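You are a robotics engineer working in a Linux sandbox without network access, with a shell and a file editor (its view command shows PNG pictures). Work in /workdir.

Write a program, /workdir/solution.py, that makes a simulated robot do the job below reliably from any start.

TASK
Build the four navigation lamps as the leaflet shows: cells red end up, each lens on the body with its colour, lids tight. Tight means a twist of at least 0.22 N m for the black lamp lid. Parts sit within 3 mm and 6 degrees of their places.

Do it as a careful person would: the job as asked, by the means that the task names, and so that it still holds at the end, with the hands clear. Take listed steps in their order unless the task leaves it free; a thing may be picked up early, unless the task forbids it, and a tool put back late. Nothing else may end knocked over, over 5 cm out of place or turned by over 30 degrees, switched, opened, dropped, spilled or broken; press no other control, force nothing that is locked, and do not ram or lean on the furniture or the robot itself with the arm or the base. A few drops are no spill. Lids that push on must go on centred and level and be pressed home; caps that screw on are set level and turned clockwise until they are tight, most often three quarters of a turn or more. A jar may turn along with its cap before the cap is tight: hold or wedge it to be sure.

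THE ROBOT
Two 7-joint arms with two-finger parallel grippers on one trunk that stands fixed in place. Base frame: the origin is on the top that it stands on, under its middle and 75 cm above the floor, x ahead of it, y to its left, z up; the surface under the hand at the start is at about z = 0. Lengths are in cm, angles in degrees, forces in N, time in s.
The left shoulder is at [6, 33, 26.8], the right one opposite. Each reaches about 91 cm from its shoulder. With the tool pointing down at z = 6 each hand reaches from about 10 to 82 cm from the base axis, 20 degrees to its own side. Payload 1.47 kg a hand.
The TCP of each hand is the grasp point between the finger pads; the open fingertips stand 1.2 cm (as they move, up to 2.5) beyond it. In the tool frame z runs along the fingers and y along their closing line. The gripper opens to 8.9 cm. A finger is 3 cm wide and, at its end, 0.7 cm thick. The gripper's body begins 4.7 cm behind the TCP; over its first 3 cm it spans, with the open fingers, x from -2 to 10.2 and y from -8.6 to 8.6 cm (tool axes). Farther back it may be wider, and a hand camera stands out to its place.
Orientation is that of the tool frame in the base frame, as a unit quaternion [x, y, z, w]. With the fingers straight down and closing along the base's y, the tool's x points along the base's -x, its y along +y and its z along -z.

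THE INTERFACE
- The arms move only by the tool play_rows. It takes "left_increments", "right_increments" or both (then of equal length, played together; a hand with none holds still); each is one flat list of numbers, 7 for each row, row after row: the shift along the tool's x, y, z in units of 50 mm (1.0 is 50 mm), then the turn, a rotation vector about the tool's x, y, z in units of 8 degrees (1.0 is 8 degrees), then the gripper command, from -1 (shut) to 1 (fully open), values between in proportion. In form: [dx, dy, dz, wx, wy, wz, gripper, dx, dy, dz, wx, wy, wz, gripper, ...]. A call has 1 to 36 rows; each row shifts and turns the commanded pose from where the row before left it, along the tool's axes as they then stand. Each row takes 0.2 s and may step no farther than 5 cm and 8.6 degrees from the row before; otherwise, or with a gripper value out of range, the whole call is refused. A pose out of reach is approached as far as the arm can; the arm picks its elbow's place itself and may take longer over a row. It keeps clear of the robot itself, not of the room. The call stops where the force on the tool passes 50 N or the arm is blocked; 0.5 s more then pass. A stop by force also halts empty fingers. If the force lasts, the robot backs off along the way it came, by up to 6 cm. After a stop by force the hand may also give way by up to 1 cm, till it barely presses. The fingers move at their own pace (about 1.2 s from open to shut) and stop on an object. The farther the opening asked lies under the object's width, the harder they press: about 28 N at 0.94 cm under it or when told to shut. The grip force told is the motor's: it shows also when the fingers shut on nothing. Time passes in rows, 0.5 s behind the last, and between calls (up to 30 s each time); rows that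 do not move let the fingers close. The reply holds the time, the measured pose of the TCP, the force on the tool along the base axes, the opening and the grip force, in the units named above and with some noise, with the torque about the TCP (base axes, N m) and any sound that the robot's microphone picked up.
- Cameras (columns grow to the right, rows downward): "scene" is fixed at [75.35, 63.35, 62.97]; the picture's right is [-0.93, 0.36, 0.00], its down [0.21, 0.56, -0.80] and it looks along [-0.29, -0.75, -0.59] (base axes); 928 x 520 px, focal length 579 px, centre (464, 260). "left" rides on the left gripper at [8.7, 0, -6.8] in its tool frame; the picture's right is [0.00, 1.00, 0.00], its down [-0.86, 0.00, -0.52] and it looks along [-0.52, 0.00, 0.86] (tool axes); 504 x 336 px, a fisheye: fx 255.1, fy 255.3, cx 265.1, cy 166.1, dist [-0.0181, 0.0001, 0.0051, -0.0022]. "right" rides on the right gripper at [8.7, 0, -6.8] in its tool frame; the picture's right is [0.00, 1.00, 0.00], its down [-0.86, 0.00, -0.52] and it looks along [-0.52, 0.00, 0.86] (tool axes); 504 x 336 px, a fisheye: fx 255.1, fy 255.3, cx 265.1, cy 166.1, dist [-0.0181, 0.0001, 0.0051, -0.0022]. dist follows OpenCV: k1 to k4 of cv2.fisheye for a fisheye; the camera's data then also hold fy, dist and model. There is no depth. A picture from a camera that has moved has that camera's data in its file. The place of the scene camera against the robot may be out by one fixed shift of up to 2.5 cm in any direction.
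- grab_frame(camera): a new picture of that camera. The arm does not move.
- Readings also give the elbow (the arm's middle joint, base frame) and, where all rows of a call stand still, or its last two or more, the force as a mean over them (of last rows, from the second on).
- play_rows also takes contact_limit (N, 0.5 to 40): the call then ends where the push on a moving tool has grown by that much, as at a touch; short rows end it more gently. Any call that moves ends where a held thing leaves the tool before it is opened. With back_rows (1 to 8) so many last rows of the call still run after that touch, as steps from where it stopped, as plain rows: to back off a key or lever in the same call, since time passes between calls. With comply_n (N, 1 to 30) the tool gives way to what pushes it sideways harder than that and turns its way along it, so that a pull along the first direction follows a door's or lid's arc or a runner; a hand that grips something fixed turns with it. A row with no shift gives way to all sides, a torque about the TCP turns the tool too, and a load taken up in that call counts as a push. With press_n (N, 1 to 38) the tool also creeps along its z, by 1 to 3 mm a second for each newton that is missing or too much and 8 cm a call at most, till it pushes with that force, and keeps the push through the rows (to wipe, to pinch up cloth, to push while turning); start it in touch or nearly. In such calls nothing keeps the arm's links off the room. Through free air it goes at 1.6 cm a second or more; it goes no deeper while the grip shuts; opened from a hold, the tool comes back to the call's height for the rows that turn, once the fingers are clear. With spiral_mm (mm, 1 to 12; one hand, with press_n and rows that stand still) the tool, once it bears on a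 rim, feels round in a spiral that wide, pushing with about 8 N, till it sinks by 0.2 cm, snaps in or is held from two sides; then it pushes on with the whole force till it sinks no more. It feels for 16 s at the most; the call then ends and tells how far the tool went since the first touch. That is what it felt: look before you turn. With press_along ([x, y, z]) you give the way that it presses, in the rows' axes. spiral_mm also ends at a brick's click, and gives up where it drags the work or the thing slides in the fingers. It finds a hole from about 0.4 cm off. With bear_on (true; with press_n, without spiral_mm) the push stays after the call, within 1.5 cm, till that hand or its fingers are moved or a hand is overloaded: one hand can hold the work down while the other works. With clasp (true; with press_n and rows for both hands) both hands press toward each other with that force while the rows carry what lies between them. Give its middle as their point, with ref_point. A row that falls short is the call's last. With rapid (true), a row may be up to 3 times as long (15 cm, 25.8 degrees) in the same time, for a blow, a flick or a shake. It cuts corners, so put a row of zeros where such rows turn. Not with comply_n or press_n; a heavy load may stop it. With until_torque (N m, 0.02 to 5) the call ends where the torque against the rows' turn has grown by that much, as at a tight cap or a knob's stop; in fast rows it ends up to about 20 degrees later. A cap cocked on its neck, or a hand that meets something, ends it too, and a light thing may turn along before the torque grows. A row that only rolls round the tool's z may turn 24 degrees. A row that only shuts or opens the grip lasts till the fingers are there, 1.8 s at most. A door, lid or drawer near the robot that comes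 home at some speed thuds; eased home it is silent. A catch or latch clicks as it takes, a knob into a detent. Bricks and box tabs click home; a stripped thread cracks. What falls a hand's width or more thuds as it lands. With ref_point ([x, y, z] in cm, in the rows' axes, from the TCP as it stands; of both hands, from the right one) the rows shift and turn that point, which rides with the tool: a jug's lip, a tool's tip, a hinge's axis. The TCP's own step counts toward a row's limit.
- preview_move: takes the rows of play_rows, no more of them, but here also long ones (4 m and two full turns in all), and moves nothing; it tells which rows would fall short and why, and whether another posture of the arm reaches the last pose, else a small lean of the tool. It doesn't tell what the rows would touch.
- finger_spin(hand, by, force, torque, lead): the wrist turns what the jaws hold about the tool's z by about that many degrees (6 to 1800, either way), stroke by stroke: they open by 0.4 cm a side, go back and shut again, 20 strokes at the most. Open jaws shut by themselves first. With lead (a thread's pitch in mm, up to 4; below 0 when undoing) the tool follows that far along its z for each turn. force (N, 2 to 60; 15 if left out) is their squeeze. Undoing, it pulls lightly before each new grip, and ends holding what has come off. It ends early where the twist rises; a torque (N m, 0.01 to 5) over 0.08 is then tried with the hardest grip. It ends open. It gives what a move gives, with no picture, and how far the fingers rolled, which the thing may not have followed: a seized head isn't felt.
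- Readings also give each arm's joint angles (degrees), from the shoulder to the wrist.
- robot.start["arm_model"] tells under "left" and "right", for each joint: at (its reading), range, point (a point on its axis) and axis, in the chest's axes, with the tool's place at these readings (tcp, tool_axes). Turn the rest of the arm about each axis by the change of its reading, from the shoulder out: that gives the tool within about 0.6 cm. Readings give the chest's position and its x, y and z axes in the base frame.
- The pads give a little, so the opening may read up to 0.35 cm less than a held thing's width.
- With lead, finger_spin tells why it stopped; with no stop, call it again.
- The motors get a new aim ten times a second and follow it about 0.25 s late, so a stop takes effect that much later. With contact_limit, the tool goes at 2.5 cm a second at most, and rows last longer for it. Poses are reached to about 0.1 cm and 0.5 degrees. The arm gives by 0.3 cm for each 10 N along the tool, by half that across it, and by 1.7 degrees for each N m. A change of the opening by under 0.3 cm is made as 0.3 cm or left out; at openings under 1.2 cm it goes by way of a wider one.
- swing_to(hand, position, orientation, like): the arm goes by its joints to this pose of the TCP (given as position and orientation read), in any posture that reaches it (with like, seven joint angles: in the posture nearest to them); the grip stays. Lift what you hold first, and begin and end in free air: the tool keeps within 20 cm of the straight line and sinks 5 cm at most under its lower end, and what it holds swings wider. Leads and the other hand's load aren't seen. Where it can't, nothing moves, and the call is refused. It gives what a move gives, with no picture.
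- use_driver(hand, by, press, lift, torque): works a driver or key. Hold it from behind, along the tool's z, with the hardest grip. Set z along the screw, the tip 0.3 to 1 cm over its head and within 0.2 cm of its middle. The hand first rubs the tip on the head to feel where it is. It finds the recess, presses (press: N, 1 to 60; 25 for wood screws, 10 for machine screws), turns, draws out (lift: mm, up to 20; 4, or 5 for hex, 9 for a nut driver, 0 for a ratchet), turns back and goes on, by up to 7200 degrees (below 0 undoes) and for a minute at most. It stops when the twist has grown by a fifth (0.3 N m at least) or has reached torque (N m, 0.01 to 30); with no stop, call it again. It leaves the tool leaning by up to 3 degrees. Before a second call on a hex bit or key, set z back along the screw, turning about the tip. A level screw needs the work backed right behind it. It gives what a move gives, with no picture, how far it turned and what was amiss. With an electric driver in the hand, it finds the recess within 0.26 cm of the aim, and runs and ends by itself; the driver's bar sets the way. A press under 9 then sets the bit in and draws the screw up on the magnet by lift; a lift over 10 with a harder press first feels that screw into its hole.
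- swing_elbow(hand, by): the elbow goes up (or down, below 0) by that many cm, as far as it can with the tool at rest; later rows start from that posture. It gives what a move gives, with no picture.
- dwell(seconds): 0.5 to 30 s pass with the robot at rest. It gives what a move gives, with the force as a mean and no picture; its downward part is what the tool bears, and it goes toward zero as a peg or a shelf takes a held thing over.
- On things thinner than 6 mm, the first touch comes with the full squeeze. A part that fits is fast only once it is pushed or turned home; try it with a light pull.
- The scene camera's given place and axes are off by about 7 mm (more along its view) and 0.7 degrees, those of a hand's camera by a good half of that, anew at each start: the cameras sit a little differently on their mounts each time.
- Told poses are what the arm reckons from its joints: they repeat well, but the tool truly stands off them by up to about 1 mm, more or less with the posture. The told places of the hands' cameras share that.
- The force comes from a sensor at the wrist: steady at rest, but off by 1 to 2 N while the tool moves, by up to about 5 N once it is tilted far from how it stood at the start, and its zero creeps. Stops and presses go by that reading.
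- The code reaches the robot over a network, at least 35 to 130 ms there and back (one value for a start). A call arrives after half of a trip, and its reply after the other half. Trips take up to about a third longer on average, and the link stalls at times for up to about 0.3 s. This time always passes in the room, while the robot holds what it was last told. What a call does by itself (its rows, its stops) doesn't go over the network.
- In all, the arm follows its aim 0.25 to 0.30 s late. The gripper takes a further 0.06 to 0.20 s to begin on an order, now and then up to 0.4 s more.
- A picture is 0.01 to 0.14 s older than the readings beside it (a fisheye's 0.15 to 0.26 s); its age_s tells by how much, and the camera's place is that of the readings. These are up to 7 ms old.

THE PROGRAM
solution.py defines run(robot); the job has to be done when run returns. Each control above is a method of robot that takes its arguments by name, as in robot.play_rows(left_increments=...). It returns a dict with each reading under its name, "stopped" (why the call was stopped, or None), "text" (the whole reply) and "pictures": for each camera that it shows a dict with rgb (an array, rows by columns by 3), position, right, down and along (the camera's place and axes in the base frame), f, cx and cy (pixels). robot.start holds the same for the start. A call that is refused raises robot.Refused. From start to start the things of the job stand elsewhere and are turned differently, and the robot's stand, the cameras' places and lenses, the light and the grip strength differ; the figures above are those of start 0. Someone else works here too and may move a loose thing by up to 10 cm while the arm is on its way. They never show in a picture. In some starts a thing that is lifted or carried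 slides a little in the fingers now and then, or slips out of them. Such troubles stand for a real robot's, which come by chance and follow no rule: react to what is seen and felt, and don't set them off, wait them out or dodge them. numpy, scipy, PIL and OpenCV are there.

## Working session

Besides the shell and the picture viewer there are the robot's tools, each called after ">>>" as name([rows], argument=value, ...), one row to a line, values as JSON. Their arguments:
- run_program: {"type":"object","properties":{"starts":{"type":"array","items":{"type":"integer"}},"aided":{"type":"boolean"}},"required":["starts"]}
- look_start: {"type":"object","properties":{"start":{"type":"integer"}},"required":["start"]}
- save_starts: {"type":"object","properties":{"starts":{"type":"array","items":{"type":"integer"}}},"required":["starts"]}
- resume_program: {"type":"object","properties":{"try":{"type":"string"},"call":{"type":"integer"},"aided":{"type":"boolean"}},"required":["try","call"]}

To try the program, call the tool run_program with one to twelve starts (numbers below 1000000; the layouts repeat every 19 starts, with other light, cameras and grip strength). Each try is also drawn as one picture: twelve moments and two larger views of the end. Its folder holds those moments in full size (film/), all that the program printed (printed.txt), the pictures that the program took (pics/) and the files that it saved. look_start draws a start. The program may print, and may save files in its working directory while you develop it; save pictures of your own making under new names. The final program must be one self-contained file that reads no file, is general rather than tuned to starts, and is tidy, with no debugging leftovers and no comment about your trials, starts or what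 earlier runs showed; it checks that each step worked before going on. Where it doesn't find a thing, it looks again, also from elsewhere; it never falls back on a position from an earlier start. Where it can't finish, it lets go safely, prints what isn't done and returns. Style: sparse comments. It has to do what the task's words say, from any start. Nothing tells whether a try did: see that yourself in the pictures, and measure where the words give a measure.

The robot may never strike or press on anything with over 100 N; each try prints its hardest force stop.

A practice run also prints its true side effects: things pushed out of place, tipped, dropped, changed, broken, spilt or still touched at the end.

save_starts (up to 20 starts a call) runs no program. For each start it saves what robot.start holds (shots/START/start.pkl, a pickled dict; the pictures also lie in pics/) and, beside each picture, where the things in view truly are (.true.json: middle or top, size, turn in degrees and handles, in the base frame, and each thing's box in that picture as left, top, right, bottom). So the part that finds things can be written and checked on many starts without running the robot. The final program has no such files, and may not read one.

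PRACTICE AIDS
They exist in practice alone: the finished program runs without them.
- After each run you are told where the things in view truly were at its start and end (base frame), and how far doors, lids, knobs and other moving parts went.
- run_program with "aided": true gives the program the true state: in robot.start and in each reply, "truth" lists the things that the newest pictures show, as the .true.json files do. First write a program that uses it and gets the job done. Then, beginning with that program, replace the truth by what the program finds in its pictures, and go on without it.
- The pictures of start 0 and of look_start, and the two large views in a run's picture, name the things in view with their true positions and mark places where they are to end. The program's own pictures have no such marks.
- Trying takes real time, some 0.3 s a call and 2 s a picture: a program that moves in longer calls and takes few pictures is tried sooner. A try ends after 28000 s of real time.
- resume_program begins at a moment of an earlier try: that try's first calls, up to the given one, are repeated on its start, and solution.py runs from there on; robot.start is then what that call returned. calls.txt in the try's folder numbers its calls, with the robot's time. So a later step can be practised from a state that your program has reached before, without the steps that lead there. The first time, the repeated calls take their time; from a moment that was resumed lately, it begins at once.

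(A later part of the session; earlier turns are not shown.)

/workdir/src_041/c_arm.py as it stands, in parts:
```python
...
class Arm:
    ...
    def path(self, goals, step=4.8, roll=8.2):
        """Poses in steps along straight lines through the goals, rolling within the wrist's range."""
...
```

View /workdir/runs/041_start312/film.png

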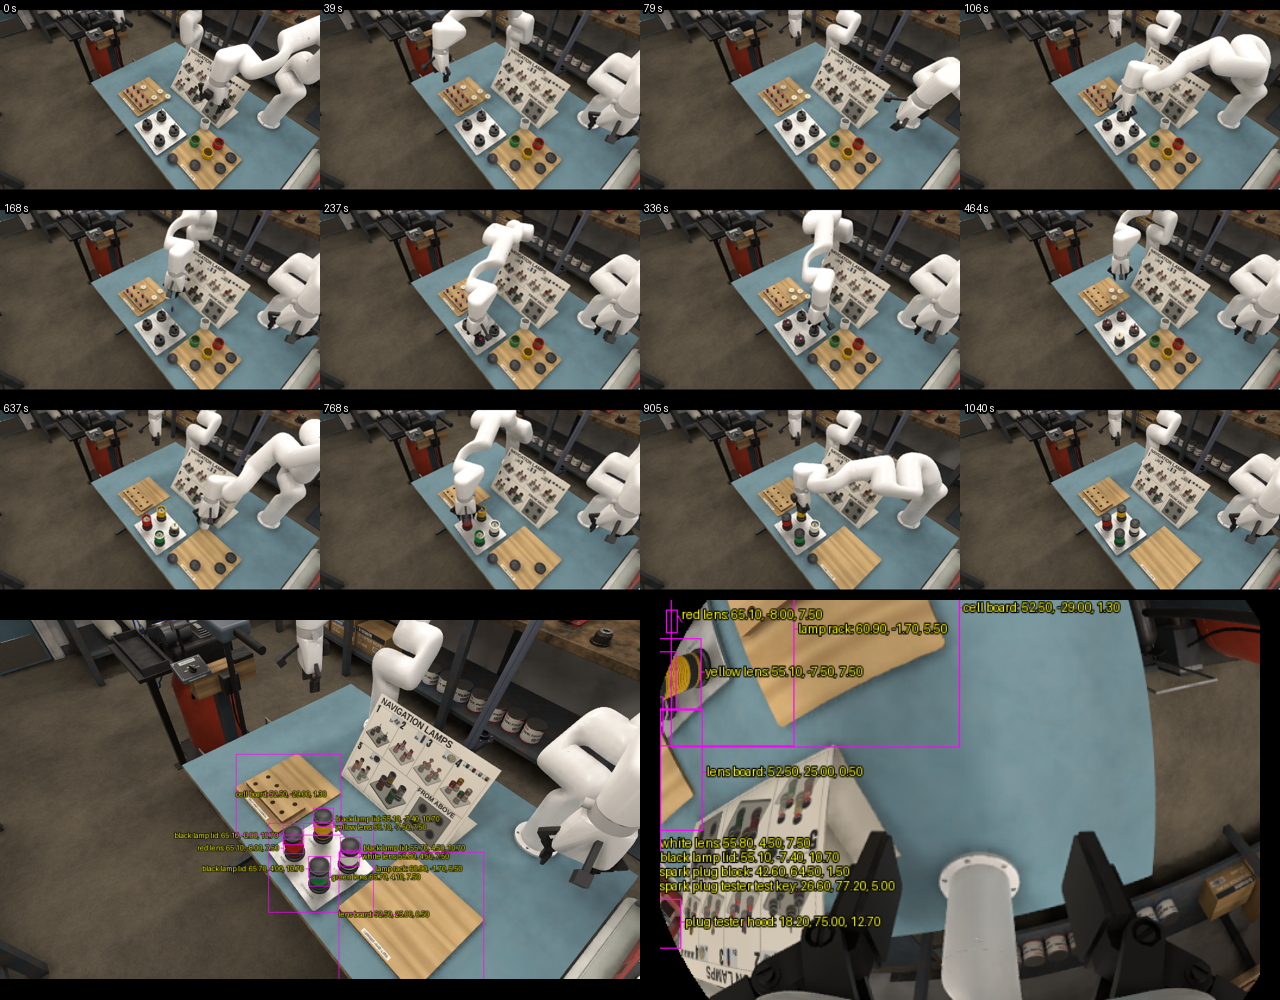

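```bash
cd /workdir && for d in runs/041_*/; do echo $d $(awk '{print $4}' $d/calls.txt | sort | uniq -c | tr '\n' ' ') "| end $(tail -1 $d/calls.txt)"; done; sed -n 1543,1833p solution.py
```

```text
runs/041_start312/ 4 finger_spin 140 grab_frame 335 play_rows 45 preview_move 27 swing_to | end 551 1039.5 s play_rows
runs/041_start313/ 4 finger_spin 126 grab_frame 298 play_rows 40 preview_move 16 swing_to | end 484 919.9 s play_rows
runs/041_start314/ 4 finger_spin 139 grab_frame 336 play_rows 45 preview_move 22 swing_to | end 546 1000.4 s play_rows
runs/041_start315/ 4 finger_spin 127 grab_frame 304 play_rows 40 preview_move 21 swing_to | end 496 907.5 s play_rows
runs/041_start316/ 4 finger_spin 138 grab_frame 324 play_rows 44 preview_move 19 swing_to | end 529 950.2 s play_rows
runs/041_start317/ 4 finger_spin 135 grab_frame 320 play_rows 44 preview_move 18 swing_to | end 521 984.3 s play_rows
runs/041_start318/ 4 finger_spin 131 grab_frame 311 play_rows 41 preview_move 23 swing_to | end 510 962.1 s play_rows
runs/041_start319/ 4 finger_spin 136 grab_frame 323 play_rows 44 preview_move 25 swing_to | end 532 960.3 s play_rows
runs/041_start320/ 4 finger_spin 126 grab_frame 304 play_rows 40 preview_move 22 swing_to | end 496 913.5 s play_rows
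runs/041_start321/ 4 finger_spin 138 grab_frame 325 play_rows 43 preview_move 24 swing_to | end 534 1004.4 s play_rows
runs/041_start322/ 4 finger_spin 134 grab_frame 315 play_rows 42 preview_move 23 swing_to | end 518 976.8 s play_rows
runs/041_start323/ 4 finger_spin 127 grab_frame 306 play_rows 40 preview_move 21 swing_to | end 498 935.3 s play_rows
    # ---- handling

    def refine(self, part, shots):
        """The part's pose from fresh pictures, or None if it isn't there."""
        solids = self.bench.solids(part)
        new, agree = fit_part(part, shots, solids, fine=(3.0, 2.0, 1.5, 1.5), shift=0.3, tilt=5.0)
        if agree < 0.6:
            new, agree = locate(part, shots, solids)
        new = right_way(new, shots, solids)
        if agree < 0.45 or any(absent(new, [shot], solids) for shot in shots):
            return None
        if angle(new.axis, UP) < 6:
            new = fit_part(new.moved(new.centre, UP), shots, solids, fine=(1.5, 1.5), tilt=0.01)[0]
        part.centre, part.axis = new.centre, new.axis
        return part

    def close_up(self, grasp):
        """Pictures of the part from the side and from just above the grasp; none if the scene has changed."""
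        arm, part, pose, arm.opening, _ = grasp
        side = -np.sign(arm.bearing(pose) - arm.bearing(arm.aim)) or 1
        side *= 1 if abs(arm.bearing(pose) + 70 * side) < 125 else -1
        aside = arm.facing(cruising(Pose(part.centre + 6 * UP, DOWN)).at, arm.bearing(pose) + 70 * side)
        if arm.stretch(aside) > 3.5:
            aside = cruising(Pose(pose.at + 4 * UP, turn(pose.axes[:, 2], -50 * side) @ pose.axes))
        first = self.view(arm, aside)
        gone = self.bench.forget_gone([first])
        if gone:
            self.search_near(arm, gone[0].centre)
            return []
        hand = placed(pose, hand_points(round(arm.opening, 1)))
        clear = Relief(self.bench, self.bench.solids()).depth(hand)[-1] + 0.3
        return [first, self.view(arm, shifted(pose, max(frame_of(part)[1][2] + 6.5 - pose.at[2], clear) * UP))]

    def take(self, grasp):
        """Looks at the part, feels its way down, grips and lifts it; tells whether it is in the hand."""
        arm, part, pose, opening, slack = grasp
        planned, shots = replace(part), self.close_up(grasp)
        if not shots:
            return False
        if not self.refine(part, shots):
            return self.lose(grasp)
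        if np.linalg.norm(part.centre - planned.centre) > 0.6 or angle(part.axis, planned.axis) > 9:
            return False
        back, before, tilt = arm.aim, part.centre, tipping(planned.axis, part.axis)
        pose = Pose(part.centre + tilt @ (pose.at - planned.centre), tilt @ pose.axes)
        arm.go(at_height(pose, back.at[2] - 0.5), pose, step=0.5, rest=2, contact_limit=4)
        short = arm.pose.at - pose.at
        if short[2] > slack + (0.22 if arm.stopped else 0.45) or np.linalg.norm(short[:2]) > 0.5:
            self.bench.failures.append(grasp._replace(slack=max(short[2] - 0.2, slack + 0.02)))
            arm.go(back)
            return False
        there = self.refine(part, shots + [arm.look()]) and np.linalg.norm(part.centre - before) < 0.35
        if there:
            arm.grip(0.0)
        held, arm.taken_at = part.to_tool(arm.pose), arm.pose
        there = there and -0.5 < arm.width - held.span < 0.3
        if there and not self.rack.thread_under(part):
            arm.go(shifted(arm.aim, 2.5 * UP), step=0.5, contact_limit=8)
            if arm.stopped and not arm.dropped:
                arm.go(arm.taken_at)
                there = False
        if not there:
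            arm.grip(opening)
            arm.go(back)
            return self.lose(grasp)
        arm.held = held.moved(held.centre * (1, 0, 1), held.axis * ((0, 1, 0) if held.crosswise else (1, 0, 1)))
        self.bench.parts.remove(part)
        return self.still_held(arm)

    def lose(self, grasp):
        self.bench.failures.append(grasp._replace(slack=np.inf))
        self.bench.parts.remove(grasp.part)
        self.search_near(grasp.arm, grasp.part.centre)
        return False

    def still_held(self, arm):
        if arm.width > arm.held.span - 0.5 and not arm.dropped:
            return True
        where, arm.held = arm.pose.at, None
        arm.opening = 0.0
        arm.go(cruising(arm.aim))
        self.search_near(arm, where)
        return False

    def check_hold(self, arm, shot):
        """Measures how the load sits in the fingers; tells whether it has slid or swung there."""
        was, shot.load = shot.load, None
        now = shot.load = fit_load(was, shot, self.bench.solids())
        arm.held = now.to_tool(arm.pose)
        return np.linalg.norm(now.foot - was.foot) > 0.25 or angle(now.axis, was.axis) > 3

    def let_go(self, arm):
        arm.grip(arm.held.span + 1.3)
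        part, arm.held = arm.held.to_world(arm.pose), None
        arm.go(shifted(arm.aim, 4.0 * UP), step=2.5, rest=2)
        return part

    def set_down(self, arm, seat):
        """Puts the load on a free spot, or else back where it was, from where it can be taken anew."""
        places = itertools.islice(resting_places(self.bench, arm, self.arms, seat), 0, 60, 3)
        pose = next((place for place in places if arm.reaches(place)), arm.taken_at)
        foot, yaw = arm.held.to_world(pose), swing_and_yaw(pose.axes)[1]
        foot = foot.centre - foot.drop * UP
        self.travel(arm, shifted(pose, 2.5 * UP))
        if not self.still_held(arm):
            return
        if self.check_hold(arm, arm.look()):
            pose = holding(arm.held, foot, yaw)
            arm.go(shifted(pose, 2.0 * UP))
        arm.go(shifted(pose, -0.5 * UP), step=0.25, contact_limit=2.5)
        if self.still_held(arm):
            part = self.let_go(arm)
            self.bench.parts.append(part.moved(part.centre * (1, 1, 0) + (foot[2] + part.drop) * UP))

    def line_up(self, arm, seat):
        """Brings the load over its seat and measures both; gives the hand's yaw, or None if this grip won't do."""
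        for attempt in range(5):
            for yaw in itertools.islice(seatings(self.bench, arm, seat), 3):
                pose = holding(arm.held, seat_point(self.rack, seat), yaw)
                if arm.reaches(pose):
                    break
            else:
                return None
            strokes = [arm.facing(pose.at, -150)] if seat[0] == "lid" else []
            self.travel(arm, cruising(pose, arm.held), then=[pose] + strokes)
            if not self.still_held(arm):
                return None
            shot, spot = arm.look(), seat_point(self.rack, seat)
            slid = self.check_hold(arm, shot)
            if not self.sight_rack([shot]):
                self.find_rack(arm, [shot])
            elif np.linalg.norm(seat_point(self.rack, seat) - spot) < 1.0 and (not slid or attempt > 1):
                return self.rack.yaw + 180 * round((yaw - self.rack.yaw) / 180) if seat[0] == "cell" else yaw
        return None

    def push_home(self, arm, pose):
        """Lowers the load gently to that pose, or till it touches."""
        above = shifted(pose, (arm.held.shape.entry - arm.held.shape.seat + 0.5) * UP)
        if arm.pose.at[2] < above.at[2]:
            arm.go(at_height(arm.aim, above.at[2]), step=1.0)
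        arm.go(at_height(above, arm.aim.at[2]), above, step=0.5, rest=2, contact_limit=5)
        if not arm.stopped:
            miss = (above.at - arm.pose.at) * (1, 1, 0)
            miss *= np.linalg.norm(miss) > 0.04
            arm.go(shifted(above, miss - 0.2 * UP), shifted(pose, miss - 0.2 * UP), step=0.35, contact_limit=5)

    def work_in(self, arm, seat, yaw):
        """Gets the load into its seat, trying next to the aim while it bears on a rim; tells whether it went in."""
        def is_in():
            return arm.held.to_world(arm.pose).foot[2] < seat_point(self.rack, seat)[2] + LET_GO_ABOVE[seat[0]]

        for nudge in NUDGES:
            pose = holding(arm.held, seat_point(self.rack, seat), yaw)
            self.push_home(arm, shifted(pose, turn(UP, yaw) @ nudge))
            if not self.still_held(arm):
                return False
            if not is_in():
                shot = arm.look()
                self.check_hold(arm, shot)
                self.sight_rack([shot])
            if is_in():
                return True
        arm.go(cruising(arm.aim, arm.held), step=2.0)
        return False

    def screw(self, arm, seat):
        """Turns the lid down in long strokes, then tightens it; tells whether it came tight on its thread."""
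        lid, turned = SHAPES["lid"], 0.0
        for stroke in range(3):
            start = arm.bearing(arm.pose)
            arm.play([arm.row(spin=(0, 0, 24))] * max(int((start + 150) / 24), 1), press_n=2.5, until_torque=0.3)
            turned += start - arm.bearing(arm.pose)
            last = arm.stopped or stroke == 2
            arm.grip(2 * lid.radius + 1.0)
            rise = lid.height - lid.bite + fingertip(2 * lid.radius) + max(0.3 - turned / 3600, 0)
            arm.go(Pose(seat_point(self.rack, seat) + rise * UP, tipping(arm.aim.axes[:, 2], -UP) @ arm.aim.axes))
            arm.roll((70 if last else 140) - arm.bearing(arm.pose))
            if last:
                break
            arm.grip(0.0)
        for _ in range(2):
            rest = max(1400 - turned, 400)
            arm.read(self.robot.finger_spin(hand=arm.side, by=rest, force=30, torque=LID_TORQUE, lead=1.0))
            turned += arm.reply["fingers rolled"]
            tight = "torque asked" in (arm.stopped or "")
            if tight:
                break
        if tight and turned > 540:
            return True
        arm.read(self.robot.finger_spin(hand=arm.side, by=-min(turned, 1200) - 200, force=30, lead=-1.0))
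        return False

    def confirm(self, arm, seat, part):
        """Checks in pictures that the part sits in its seat; otherwise it counts as loose again."""
        shots, spot = [arm.look()], self.rack.seated(seat, part.colour).centre
        for bearing in (70, -70, None):
            self.sight_rack(shots)
            if self.rack.shows(seat, part.colour, shots):
                self.rack.filled[seat] = part.colour
                return
            if bearing:
                shots.append(self.view(arm, arm.facing(cruising(Pose(spot, DOWN)).at, bearing)))
        self.bench.believe(list(self.bench.sight_on_lamps(shots, part.kind, part.colour)), SURE)
        if self.bench.lacks(part):
            self.search_near(arm, spot)

    def insert(self, arm, seat):
        """Puts the load into its seat; it stays in the hand if that can't be done from this grip."""
        caught = self.rack.thread_under(arm.held.to_world(arm.pose))
        if caught:
            seat = caught
        else:
            yaw = self.line_up(arm, seat)
            if yaw is None or not self.work_in(arm, seat, yaw):
                return
        if seat[0] == "lid" and not self.screw(arm, seat):
            self.bench.parts.append(self.let_go(arm))
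        else:
            self.confirm(arm, seat, self.let_go(arm))

    def choose(self, parts, seat):
        """The best grasp that is in reach, with its arm made the one at work."""
        for _, grasp in itertools.islice(grasps(self.bench, self.arms, parts, seat), 12):
            self.use(grasp.arm)
            if grasp.arm.reaches(grasp.pose):
                return grasp
        return None

    def fill(self, seat):
        kind, lamp, _ = seat
        colour = self.rack.colours[lamp] if kind == "lens" else None
        searches, self.bench.failures = 0, []
        for _ in range(20):
            if seat in self.rack.filled:
                return
            parts = [part for part in self.bench.parts if part.kind == kind and colour in (None, part.colour)]
            grasp = self.choose([part for part in parts if self.rack.bears(part)] or parts, seat)
            if grasp:
                if self.take(grasp):
                    self.insert(grasp.arm, seat)
                if grasp.arm.held:
                    self.set_down(grasp.arm, seat)
                    if self.bench.wanted():
                        self.search_near(grasp.arm, seat_point(self.rack, seat))
            elif searches < 3:
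                if not searches:
                    self.bench.failures = []
                self.bench.parts = [part for part in self.bench.parts if part not in parts]
                for part in parts:
                    self.search_near(self.nearest_arm(part.centre), part.centre)
                if not parts:
                    self.search_all((0, 20, -15)[searches])
                searches += 1
            else:
                return

    def seats(self, kind):
        """The vacant seats for a kind of part, those farthest from these parts first."""
        places = [part.centre for part in self.bench.parts if part.kind == kind] or [self.rack.origin]
        shoulder = self.nearest_arm(np.mean(places, 0)).shoulder
        return sorted(self.rack.vacant(kind), key=lambda seat: -apart(seat_point(self.rack, seat), shoulder))

    def build(self):
        self.survey()
        for kind in SHAPES:
            while seats := self.seats(kind):
                for seat in seats:
                    self.fill(seat)
                if len(self.seats(kind)) == len(seats):
                    raise GiveUp(f"a {kind} could not be fitted")

    def wind_up(self):
        arm = self.arms[0]
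        if arm.held and self.rack.thread_under(arm.held.to_world(arm.pose)):
            self.let_go(arm)
        elif arm.held:
            self.set_down(arm, self.seats(arm.held.kind)[0])
        self.park(arm)

    def undone(self):
        return ", ".join(f"{len(self.rack.vacant(kind))} x {kind}" for kind in SHAPES if self.rack.vacant(kind))


def run(robot):
    job = Job(robot)
    for stage in (job.build, job.wind_up):
        try:
            stage()
        except Exception as reason:
            print("Stopped:", reason)
    print(f"Not fitted: {job.undone()}" if job.undone() else "All four lamps are built.")
```

```bash
cd /workdir && ls runs/041_start312/pics | head -8; ls runs/041_start312/pics | wc -l; cat runs/041_start312/pics/$(ls runs/041_start312/pics | grep json | sed -n 20p); echo; python - <<'E'
import glob
m={'play_rows':'p','swing_to':'S','grab_frame':'g','preview_move':'|','finger_spin':'F'}
for d in sorted(glob.glob('runs/041_*')):
    L=[l.split() for l in open(d+'/calls.txt')]
    print(d, ''.join(m[l[3]] for l in L)); print()
E
sed -n 1462,1542p solution.py
```

```text
000_left.json
000_left.png
000_right.json
000_right.png
000_scene.json
000_scene.png
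014_right.json
014_right.png
286
{"position": [39.52, 10.46, 31.72], "right": [-0.8629, 0.5054, -0.0028], "down": [0.4302, 0.7375, 0.5207], "along": [0.2652, 0.4481, -0.8538], "f": 255.1, "cx": 265.1, "cy": 166.1, "fy": 255.3, "dist": [-0.0181, 0.0001, 0.0051, -0.0022], "model": "fisheye", "age_s": 0.226}
runs/041_start312 pSSppSSSSpgpSSpgpgpgpSpgpgpgpgpgpgpgpSSppgpgpgpgpgpgpgpgpgpgpSpgpSSp|pgpgpgpp|pgppppSSp|pgpgpgpp|pgppppgpgpSp|pgpgpgpp|pgppppgpg|pgpgpgpp|pgppppg|pgpgpgpp|pgppppgpg|pgpgpgpg|pgpgpgpp|pgppppg|pgpgpgpp|pgppppgpg|pSpgpgpgpp|pgppppg|pgpgpgpp|pgppppgpg|pgpgpgpp|pgppppg|pgpgpgpp|pgppppg|pgpgpgpp|pgppppg|pgpgpgpp|pgppppgpSp|pSpgpgpgpp|pgppppg|pgpgpgpp|pgppppg|pgpgpgpp|pgppppg|pgpgpgpp|pgppppg|pgpgpgpp|pgppppSp|pgpgpgpp|pgppppppppppppppppFppgpSp|pSpgpgpgpp|pgppppppppppppppppFppg|pSpgpgpgpp|pgppgpppppppppppppppppFppg|pgpgpgpp|pSpgppppppppppppppppFppgpSSp

runs/041_start313 pSSppgpgpgpgpgpgpgpgpgpgpSSpgpSppgpgpgpgpgpgpgpgpgpgpSSpgpSp|pgpgpgpp|pgppppg|pgpgpgpp|pgppppgpg|pgpgpgpp|pgppppg|pgpgpgpp|pgppppg|pgpgpgpp|pgppppgpg|pgpgpgpp|pgppppgpg|pgpgpgpp|pgppppg|pgpgpgpp|pgppppgpg|pgpgpgpp|pgppppg|pgpgpgpp|pgppppg|pgpgpgpp|pgppppg|pgpgpgpp|pgppppgp|pSpgpgpgpp|pgppppg|pgpgpgpp|pgppppg|pgpgpgpp|pgppppg|pgpgpgpp|pgppppg|pgpgpgpp|pgppppppppppppppppFppg|pgpSpgpgpp|pSSpgppppppppppppppppFppg|pSpgpgpgpp|pgppppppppppppppppFppg|pSpgpgpgpp|pgppppppppppppppppFppgpSSp

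runs/041_start314 pSSppgpgpgpgpSpgpgpgpgpgpgpgpSSppSpgpSpgpgpSpgpSpgpgpgpgpgpgpSpg|pgpgpgpp|pgppppgpg|pgpgpgpp|pgppppgpSSp|pgpgpgpp|pg|pgppppg|pgpgpgpp|pgppppg|pgpgpgpp|pgppppgpg|pgpgpgpp|pgppppgpg|pgpgpgpp|pgppppg|pgpgpgpp|pgppp|pSpgpSpgpgpp|pgpppp|pgpgpgpp|pgppppgpg|pgpgpgpp|pgppppg|pgpgpgpp|pgppppg|pgpgpgpp|pgppppg|pgpSpgpgpp|pgppppgp|pgpgpgpp|pgppppg|pgpgpgpp|pgppppg|pgpgpgpp|pgppppg|pgpgpgpp|pgppppg|pgpgpgpp|pSpgppgpppgpppgpppppppppppppppppFppg|pSSpgpgpgpp|pgppppppppppppppppFppg|pSSpgpgpgpp|pgppppppppppppppppFppg|pSpgpgpgpp|pgppgpppppppppppppppppFppgpSp

runs/041_start315 pSSppgpgpgpgpgpgpgpgpgpgpgpSSppgpgpgpgpSpgpgpgpgpgpgpgpSSp|pgpgpgpp|pgppppg|pSpgpgpgpp|pgppppgpg|pgpgpgpp|pgppppg|pgpgpgpp|pgppppg|pgpgpgpp|pgppppgpg|pgpgpgpp|pgppppgpg|pgpgpgpp|pgppppg|pgpgpgpp|pgppppgpg|pgpSpgpgpp|pgppppg|pgpgpgpp|pgppgpppppg|pSpgpgpgpp|pgppppg|pgpSpgpgpp|pgppppgp|pgpgpgpp|pgppppg|pgpgpgpp|pgppppg|pgpgpgpp|pgppppg|pgpgpgpp|pgppppg|pgpgpgpp|pgppppppppppppppppFppg|pSpgpgpgpp|pgppppppppppppppppFppg|pSSpgpgpgpp|pSSpgppppppppppppppppFppg|pSSpgpSSpgpgpp|pgppppppppppppppppFppgpSp

runs/041_start316 pSppSSpgpgpgpSpgpSpgpgpgpgpgpgpSpgpSSppgpgpgpgpSpgpgpgpgpgpgpgpSSp|pgpgpgpp|pgppppg|pgpgpgpp|pgppppgpg|pgpgpgpp|pgppppg|pgpgpgpp|pgppppgpg|pgpgpgppppgpgpg|pgpgpgpp|pgppppg|pgpgpgpp|pgppppgpg|pgpgpgpp|pg|pgppppg|pgpgpgpp|pgppppgpg|pgpgpgpp|pgppppg|pgpgpgpp|pgppppg|pgpgpgpp|pgppgpppppg|pgpgpgpp|pgppppgp|pgpgpgpp|pgppppg|pgpgpgpp|pgppppg|pgpgpgpp|pgppppg|pgpgpgpp|pgppppg|pgpgpgpp|pgppppSp|pSSpgpgpgpp|pgppppppppppppppppFppgpSSp|pgpgpgpp|pgppppppppppppppppFppg|pgpgpgpp|pgppppppppppppppppFppg|pSpgpgpgpp|pgppppppppppppppppFppgpSSp

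runs/041_start317 pSSppSSpgpgpgpgpSpgpgpgpgpgpgpgpSSppgpgpgpgpSpgpgpgpgpgpgpgpSSp|pgpgpgpp|pgppppg|pgpgpgpp|pgppppgpg|pgpgpgpp|pgppppg|pgpgpgpp|pgppppgpg|pgpgpgpp|pgppppg|pgpgpgpp|pgppppgpg|pgpgpgpp|pgppppg|pgpgpgpp|pgppp|pgpgpgpp|pSpgppp|pgpgpgpp|pgppppgpg|pgpgpgpp|pgppppg|pgpgpgpp|pgppppg|pgpgpgpp|pgppgpppppg|pgpgpgpp|pgppppgp|pgpgpgpp|pgppppg|pgpgpgpp|pgppppg|pgpgpgpp|pgppppg|pgpgpgpp|pgppppg|pgpgpgpp|pgppppppppppppppppFppg|pSpgpgpgpp|pSpgppppppppppppppppFppg|pSpgpgpgpp|pgppppppppppppppppFppg|pSSpgpgpgpp|pgppppppppppppppppFppgpSSp

runs/041_start318 ppSSpgpgpgpSpgpSpgpgpgpgpgpgpgpSSppSpgpSpgpgpSpgpSpgpgpgpgpgpgpSSpgpSp|pgpgpgpp|pgppppg|pgpgpgpp|pgppppgpg|pgpgpgpp|pgppppg|pSpgpgpgpg|pgpgpgpp|pgppppgpg|pSpgpgpgpp|pgppppg|pgpgpgpp|pgppppgpg|pgpgpgpp|pgppppg|pgpgpgpp|pgppppgpg|pgpgpgpp|pgppgpppppg|pgpgpgpp|pgppppg|pgpgpgpp|pgppppg|pgpgpgpp|pgppppgp|pgpgpgpp|pgppppg|pgpgpgpp|pgppppg|pgpgpgpp|pgppppg|pgpSSpgpgpp|pgppppg|pgpgpgpp|pgppppppppppppppppFppg|pgpgpgpp|pSpgppppppppppppppppFppg|pSpgpgpgpp|pgppppppppppppppppFppg|pSpgpgpgpp|pgppppppppppppppppFppgpSSSp

runs/041_start319 pSppgpgpgpgpgpgpgpgpgpgpgpSSSppSpgpSpgpgpSpgpSpgpgpgpgpgpgpSpgpSSp|pgpgpgpp|pgppppg|pgpgpgpp|pg|pgppppgpg|pgpgpgpp|pgppppg|pgpgpgpp|pgppppg|pgpgpgpp|pgppppgpg|pgpgpgpp|pgppppgpg|pgpgpgpp|pg|pgppppg|pgpgpgpp|pgppppgpg|pgpgpgpp|pgppgpppgpppppg|pgpgpgpp|pgppppg|pgpgpgpp|pgppppg|pgpgpgpp|pppgpgpSSpg|pgpSpgpgpp|pgppppgpSp|pgpgpgpp|pgppppg|pgpgpgpp|pgppppg|pgpgpgpp|pgppppg|pgpgpgpp|pgppppg|pgpSpgpgpp|pSSpgppppppppppppppppFppg|pSpgpgpgpp|pgppppppppppppppppFppg|pSpgpgpgpp|pgppppppppppppppppFppg|pSSpgpSpgpgpp|pgppppppppppppppppFppgpSSp

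runs/041_start320 pSppSpgpgpSpgpgpgpgpgpgpgpgpgpSSppgpSpgpSpgpgpgpgpgpgpgpgpgpSSp|pgpgpgpp|pgppppg|pgpgpgpp|pgppppgpg|pgpgpgpp|pgppppg|pSpgpgpgpp|pgppppgpg|pgpgpgpp|pgppppg|pgpgpgpp|pgppppgpg|pgpgpgpp|pgppppg|pgpgpgpp|pgppppgpg|pgpgpgpp|pgppppg|pgpgpgpp|pgppppg|pgpgpgpp|pgppppg|pSSpgpgpgpp|pgppppg|pgpgpgpp|pgppppgp|pgpgpgpp|pgppppg|pgpgpgpp|pgppppg|pgpgpgpp|pgppppgpSSp|pSSpgpgpgpp|pgppppppppppppppppFppgpSp|pgpgpgpp|pgppppppppppppppppFppg|pgpgpgpp|pSSpgppppppppppppppppFppg|pgpgpgpp|pSpgppppppppppppppppFppgpSSp

runs/041_start321 pSSppSSpgpgpgpgpSpgpgpgpgpgpgpSpgpSSppgpgpgpgpgpgpgpgpgpgpgpSSp|pgpgpgpp|pgppppg|pgpgpgpp|pgppgpppppgpg|pgpgpgpp|pgppppg|pgpgpgpp|pgppppgpg|pgpgpgpp|pgppppg|pgpgpgpp|pgppppgpg|pgpgpgpp|pgppppgpg|pgpgpgpp|pgppppgpg|pgpgpgpp|pgppppg|pgpgpgpp|pgppppg|pgpgpgpp|pgppppg|pgpgpgpppSpgpSpgpSSpg|pgpgpgpp|pgppppgpSSp|pgpgpgpp|pgppppg|pgpgpgpp|pgppppg|pgpgpgpp|pgppppg|pgpgpgpp|pgppppg|pgpgpgpp|pgpppp|pgpgpgpp|pSSpgppppppppppppppppFppgpSSp|pgpgpgpp|pSpgppppppppppppppppFppg|pgpgpgpp|pgppppppppppppppppFppg|pSpgpgpgpp|pgppppppppppppppppFppgpSSp

runs/041_start322 pSSpppSSpgpgpgpgpgpgpgpgpgpgpSSpgpSppgpgpgpgpgpgpgpgpgpgpSSpgpSp|pgpgpgpp|pgppppg|pgpgpgpp|pg|pgppppgpg|pgpgpgpp|pgppppg|pgpgpgpp|pgppppg|pgpgpgpp|pgppppgpg|pgpgpgpp|pgppppgpg|pgpgpgpp|pgppppg|pgpgpgpp|pgppppgpg|pgpgpgpp|pgppppg|pgpSpgpgpp|pgppgpppppg|pSpgpgpgpp|pgppppg|pgpgpgpp|pgppppgp|pSpgpgpgpp|pgppppg|pgpgpgpp|pgppppg|pgpgpgpp|pSSpgppppg|pgpgpgpp|pgppppg|pgpgpgpp|pSSpgppppppppppppppppFppg|pSpgpgpgpp|pSSpgppppppppppppppppFppg|pSpgpgpgpgpg|pgpgpgpp|pgppgpppppppppppppppppFppg|pSSpgpgpgpp|pgppppppppppppppppFppgp

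runs/041_start323 pSSppSSpgpgpSpgpgpgpgpgpgpgpgpSpgpSSppSpgpSpgpgpSpgpSpgpgpgpgpgpgpgpSSp|pgpgpgpp|pgppppg|pgpgpgpp|pgppppgpg|pgpgpgpp|pgppppg|pgpgpgpp|pgppppgpg|pgpgpgpp|pgppppg|pgpgpgpp|pgppppgpg|pgpgpgpp|pgppppg|pgpgpgpp|pgppppgpg|pgpgpgpp|pgppppg|pgpgpgpp|pgppppg|pgpgpgpp|pgppppg|pgpgpgpp|pgppppgpSp|pgpgpgpp|pgppgpppppg|pgpgpgpp|pgppppg|pgpgpgpp|pgppppg|pgpgpgpp|pgppppg|pgpgpgpp|pgppppppppppppppppFppg|pgpgpgpp|pSpgppppppppppppppppFppg|pgpSSpgpgpp|pSpgppppppppppppppppFppg|pSpgpgpgpp|pgppppppppppppppppFppgpSp

    # ---- finding things

    def sweep(self, arm, twist=0):
        self.use(arm)
        arm.opening = WIDE
        return [self.view(arm, pointing_down((x, y * arm.sign, z), (yaw + twist) * arm.sign, pitch))
                for x, y, z, yaw, pitch in SURVEY]

    def calibrate(self, arm, shots):
        """Finds the rack, and on it the camera's colour cast and the error of its mount."""
        if self.rack.search(shots, known=self.rack.colours[0] is not None) < 0.4:
            return []
        close = [self.view(arm, arm.facing(self.rack.origin + z * UP, bearing * arm.sign, pitch))
                 for bearing, z, pitch in ((110, 15.5, 0), (35, 17, 20), (-35, 16, -15), (-110, 15.5, 0))]
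        self.rack.balance(close)
        if not self.rack.calibrate(close + shots[-1:]):
            arm.camera = Camera()
            return []
        self.rack.read_colours(close)
        return close

    def survey(self):
        self.park(self.arms[1])
        shots = []
        for arm in list(self.arms):
            for twist in (0, 25, -10):
                wide = self.sweep(arm, twist)
                close = self.calibrate(arm, wide)
                if close:
                    break
            else:
                raise GiveUp("the rack was not found")
            shots += wide + close
        self.bench.map_ground(shots)
        self.bench.spot_wanted(shots)
        self.bench.map_holder(shots)

    def look_round(self, arm, point):
        """Pictures of a place from three sides."""
        self.use(arm)
        arm.opening = WIDE
        span = GRID[self.bench.table][:, 1]
        point = np.array([np.clip(point[0], 34, 66), np.clip(point[1], span.min() + 14, span.max() - 14), 22.0])
        while arm.stretch(Pose(point, DOWN)) > 1 and np.linalg.norm(point - arm.shoulder) > 40:
            point -= unit(point - arm.shoulder) * (1, 1, 0)
        first = np.sign(arm.bearing(arm.aim)) or 1
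        poses = [arm.facing(point, bearing * first) for bearing in (110, 0, -110)]
        return [self.view(arm, shifted(pose, 2.0 * pose.axes[:, 0])) for pose in poses]

    def search_near(self, arm, point):
        shots = self.look_round(arm, point)
        if apart(point, self.rack.origin) < 16:
            self.find_rack(arm, shots)
        self.bench.forget_gone(shots)
        self.bench.spot_wanted(shots, apart(GRID, point) < 24)

    def search_all(self, twist):
        shots = [shot for arm in list(self.arms) for shot in self.sweep(arm, twist)]
        self.bench.forget_gone(shots)
        self.bench.spot_wanted(shots, least=SURE - 1.5 * ODD)

    def sight_rack(self, shots, reaches=Rack.NEAR):
        before = self.rack.origin, self.rack.yaw
        if self.rack.fit(shots, reaches) > 0.62:
            return True
        self.rack.origin, self.rack.yaw = before
        return False

    def find_rack(self, arm, shots):
        before = self.rack.origin, self.rack.yaw
        for attempt in range(3):
            if self.sight_rack(shots):
                return
            self.rack.search(shots, known=True)
            if self.sight_rack(shots, Rack.MIDDLING) or self.sight_rack(shots, Rack.FAR):
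                return
            self.rack.origin, self.rack.yaw = before
            shots = shots[-3:] + [self.view(arm, arm.facing(before[0] * (1, 1, 0) + (-4, 0, 24 + attempt), bearing))
                                  for bearing in (-90 + 20 * attempt, 20 * attempt, 90)]
        raise GiveUp("the rack was lost from sight")
```

```bash
cd /workdir && python - <<'E'
import glob,os,cv2,numpy as np
m={'play_rows':'p','swing_to':'S','grab_frame':'g','preview_move':'|','finger_spin':'F'}
ev={316:'|pgpgpgppppgpgpg|',319:'|pgpgpgpp|pppgpgpSSpg|',321:'|pgpgpgpppSpgpSpgpSSpg|',312:'|pgpgpgpg|',318:'|pSpgpgpgpg|',322:'|pSpgpgpgpgpg|'}
rows={}
for s,pat in ev.items():
    d=f'runs/041_start{s}'
    L=[l.split() for l in open(d+'/calls.txt')]
    st=''.join(m[l[3]] for l in L)
    i=st.index(pat)
    gs=[k for k,c in enumerate(st) if c=='g']
    pics=sorted(p for p in glob.glob(d+'/pics/*.png') if not os.path.basename(p).startswith('000'))
    sel=[j for j,k in enumerate(gs) if i<=k<i+len(pat)]
    print(s,'calls',i+1,i+len(pat),'t',L[i][1],L[i+len(pat)-1][1],len(gs),len(pics),[os.path.basename(pics[j]) for j in sel])
    sel=sel+[sel[-1]+1,sel[-1]+2]
    ims=[]
    for j in sel[:8]:
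        im=cv2.imread(pics[j]); cv2.putText(im,f'{s} {os.path.basename(pics[j])} t={L[gs[j]][1]}',(5,20),0,0.6,(0,255,255),2); ims.append(im)
    while len(ims)<8: ims.append(np.zeros_like(ims[0]))
    cv2.imwrite(f'/tmp/ev_{s}.png',np.vstack([np.hstack(ims[:4]),np.hstack(ims[4:])]))
E
```

```text
316 calls 139 155 t 247.6 273.0 138 138 ['168_right.png', '171_right.png', '173_right.png', '178_right.png', '181_right.png', '183_right.png']
319 calls 276 297 t 447.1 479.8 136 136 ['316_right.png', '318_right.png', '321_right.png', '328_right.png', '330_right.png', '335_right.png']
321 calls 265 287 t 459.1 492.1 138 138 ['305_right.png', '307_right.png', '309_right.png', '315_right.png', '319_right.png', '325_right.png']
312 calls 165 174 t 300.2 314.9 140 140 ['199_right.png', '201_right.png', '203_right.png', '205_right.png']
318 calls 124 135 t 229.8 248.6 131 131 ['154_right.png', '156_right.png', '158_right.png', '161_right.png']
322 calls 434 447 t 788.6 810.5 134 134 ['486_left.png', '488_left.png', '490_left.png', '492_left.png', '494_left.png']
```

View /tmp/ev_316.png

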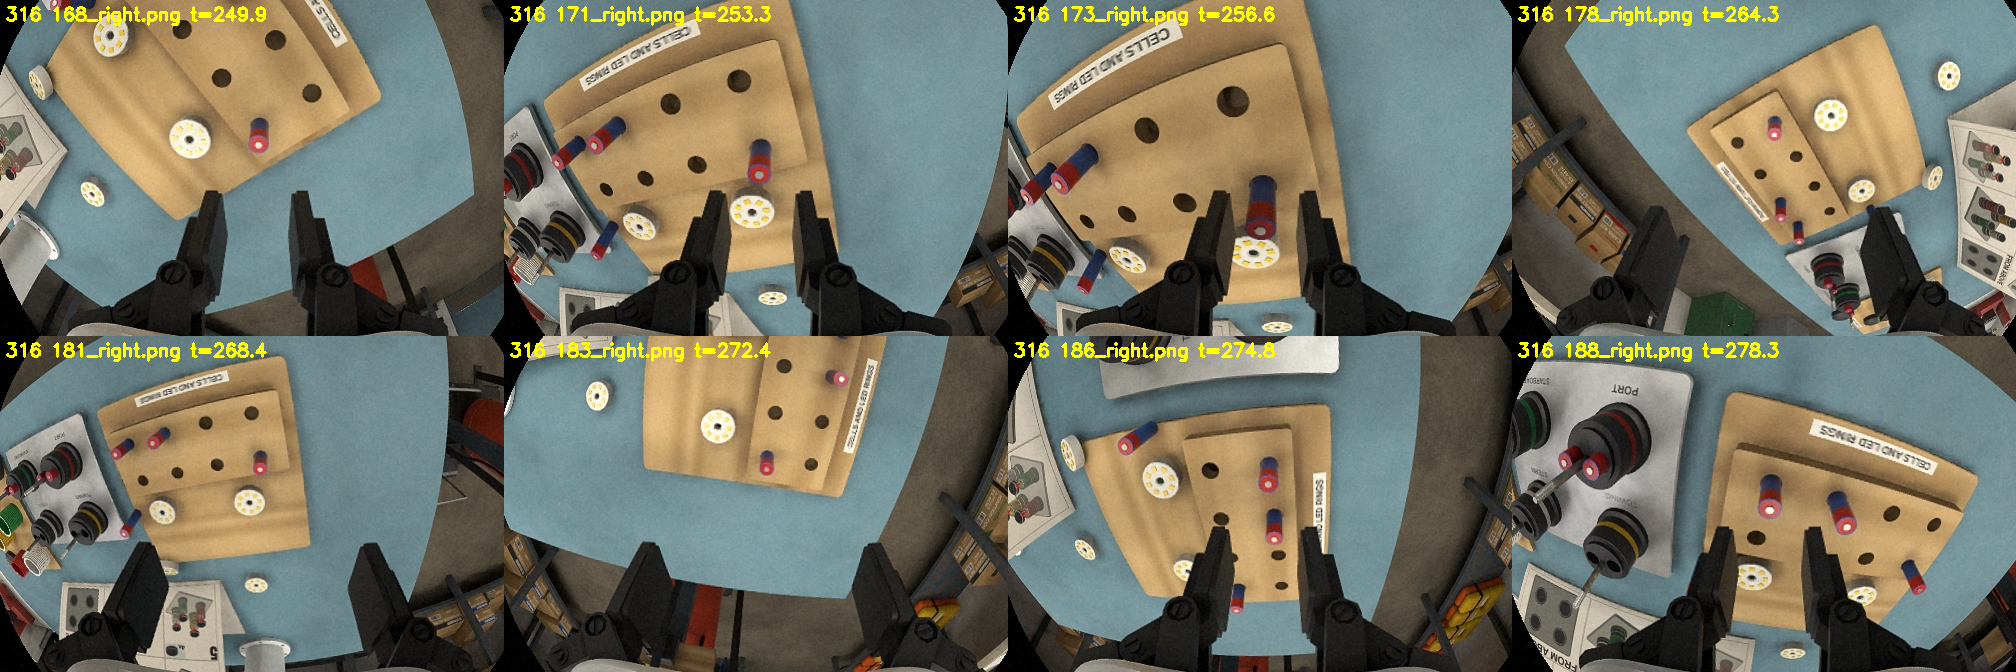

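View /tmp/ev_319.png

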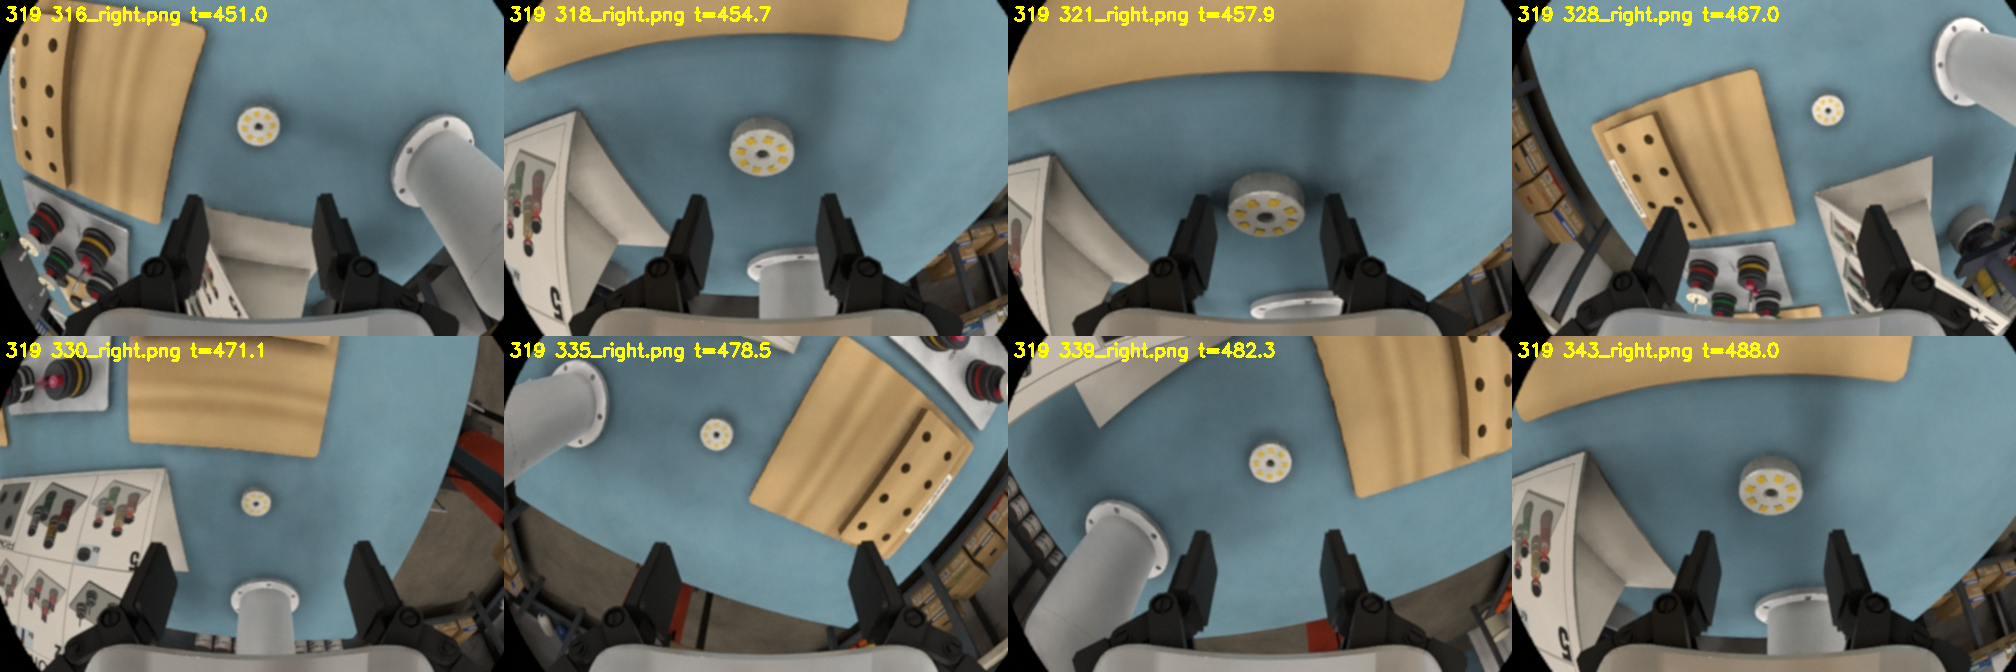

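View /tmp/ev_321.png

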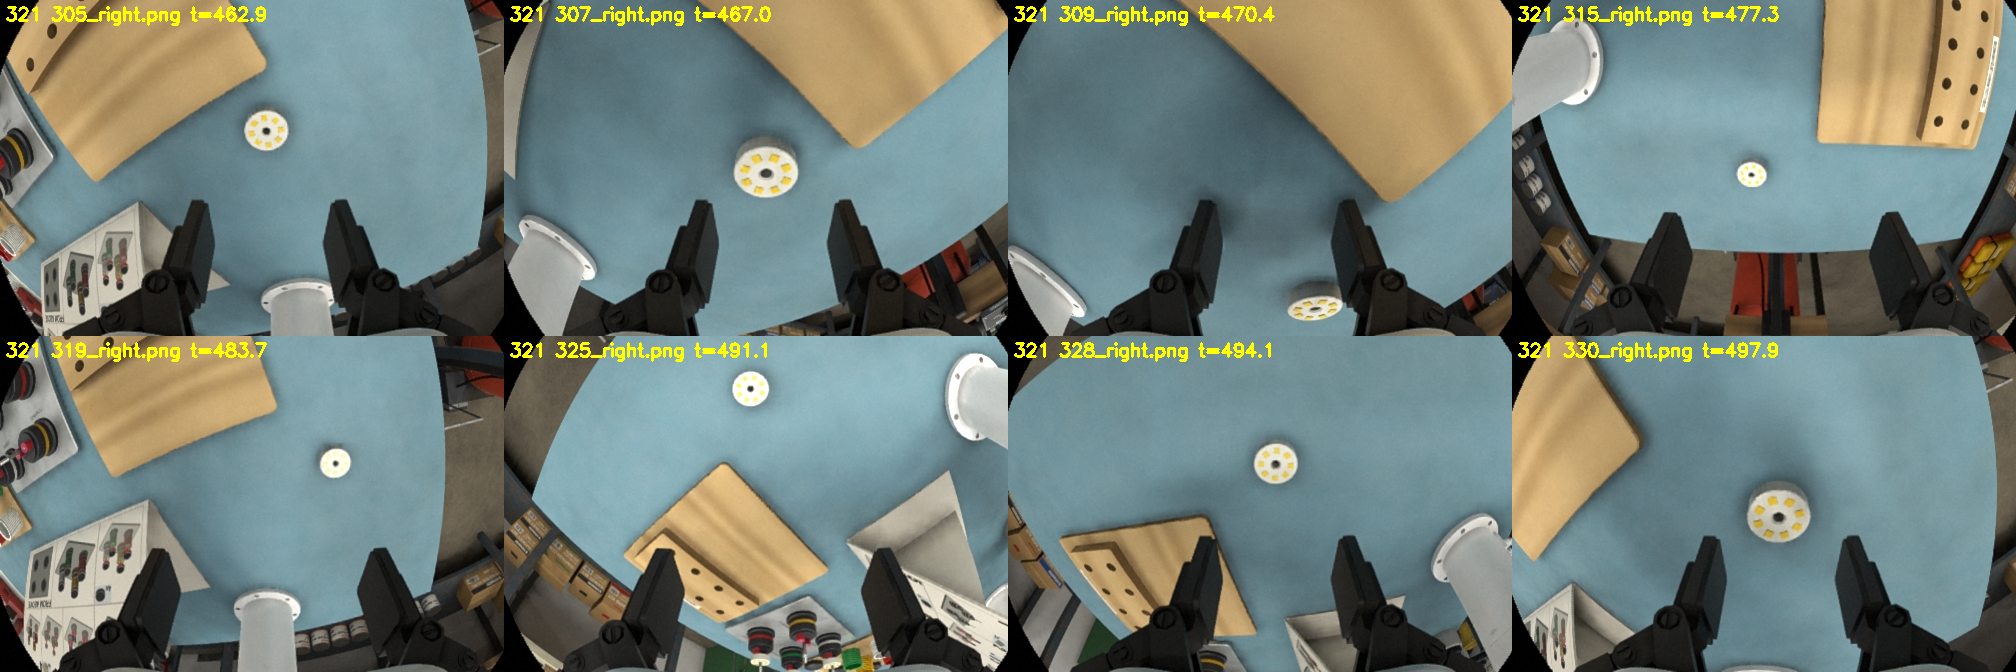

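```bash
cd /workdir && sed -n 139,152p runs/041_start316/calls.txt; echo; sed -n 157,166p runs/041_start316/calls.txt; echo; sed -n 276,290p runs/041_start319/calls.txt; python - <<'E'
import cv2,numpy as np
cv2.imwrite('/tmp/ev_rest.png',np.vstack([cv2.resize(cv2.imread(f'/tmp/ev_{s}.png'),None,fx=0.75,fy=0.75) for s in (312,318,322)]))
E
```

```text
139 247.6 s preview_move
140 249.8 s play_rows
141 249.9 s grab_frame
142 253.3 s play_rows
143 253.3 s grab_frame
144 256.6 s play_rows
145 256.6 s grab_frame
146 258.1 s play_rows
147 259.3 s play_rows
148 260.3 s play_rows
149 264.3 s play_rows
150 264.3 s grab_frame
151 268.4 s play_rows
152 268.4 s grab_frame

157 274.8 s grab_frame
158 278.2 s play_rows
159 278.3 s grab_frame
160 281.3 s play_rows
161 281.4 s grab_frame
162 282.8 s play_rows
163 284.4 s play_rows
164 284.4 s preview_move
165 288.0 s play_rows
166 288.1 s grab_frame

276 447.1 s preview_move
277 450.9 s play_rows
278 451.0 s grab_frame
279 454.7 s play_rows
280 454.7 s grab_frame
281 457.8 s play_rows
282 457.9 s grab_frame
283 459.5 s play_rows
284 461.3 s play_rows
285 461.3 s preview_move
286 462.1 s play_rows
287 463.1 s play_rows
288 466.9 s play_rows
289 467.0 s grab_frame
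290 471.1 s play_rows
```

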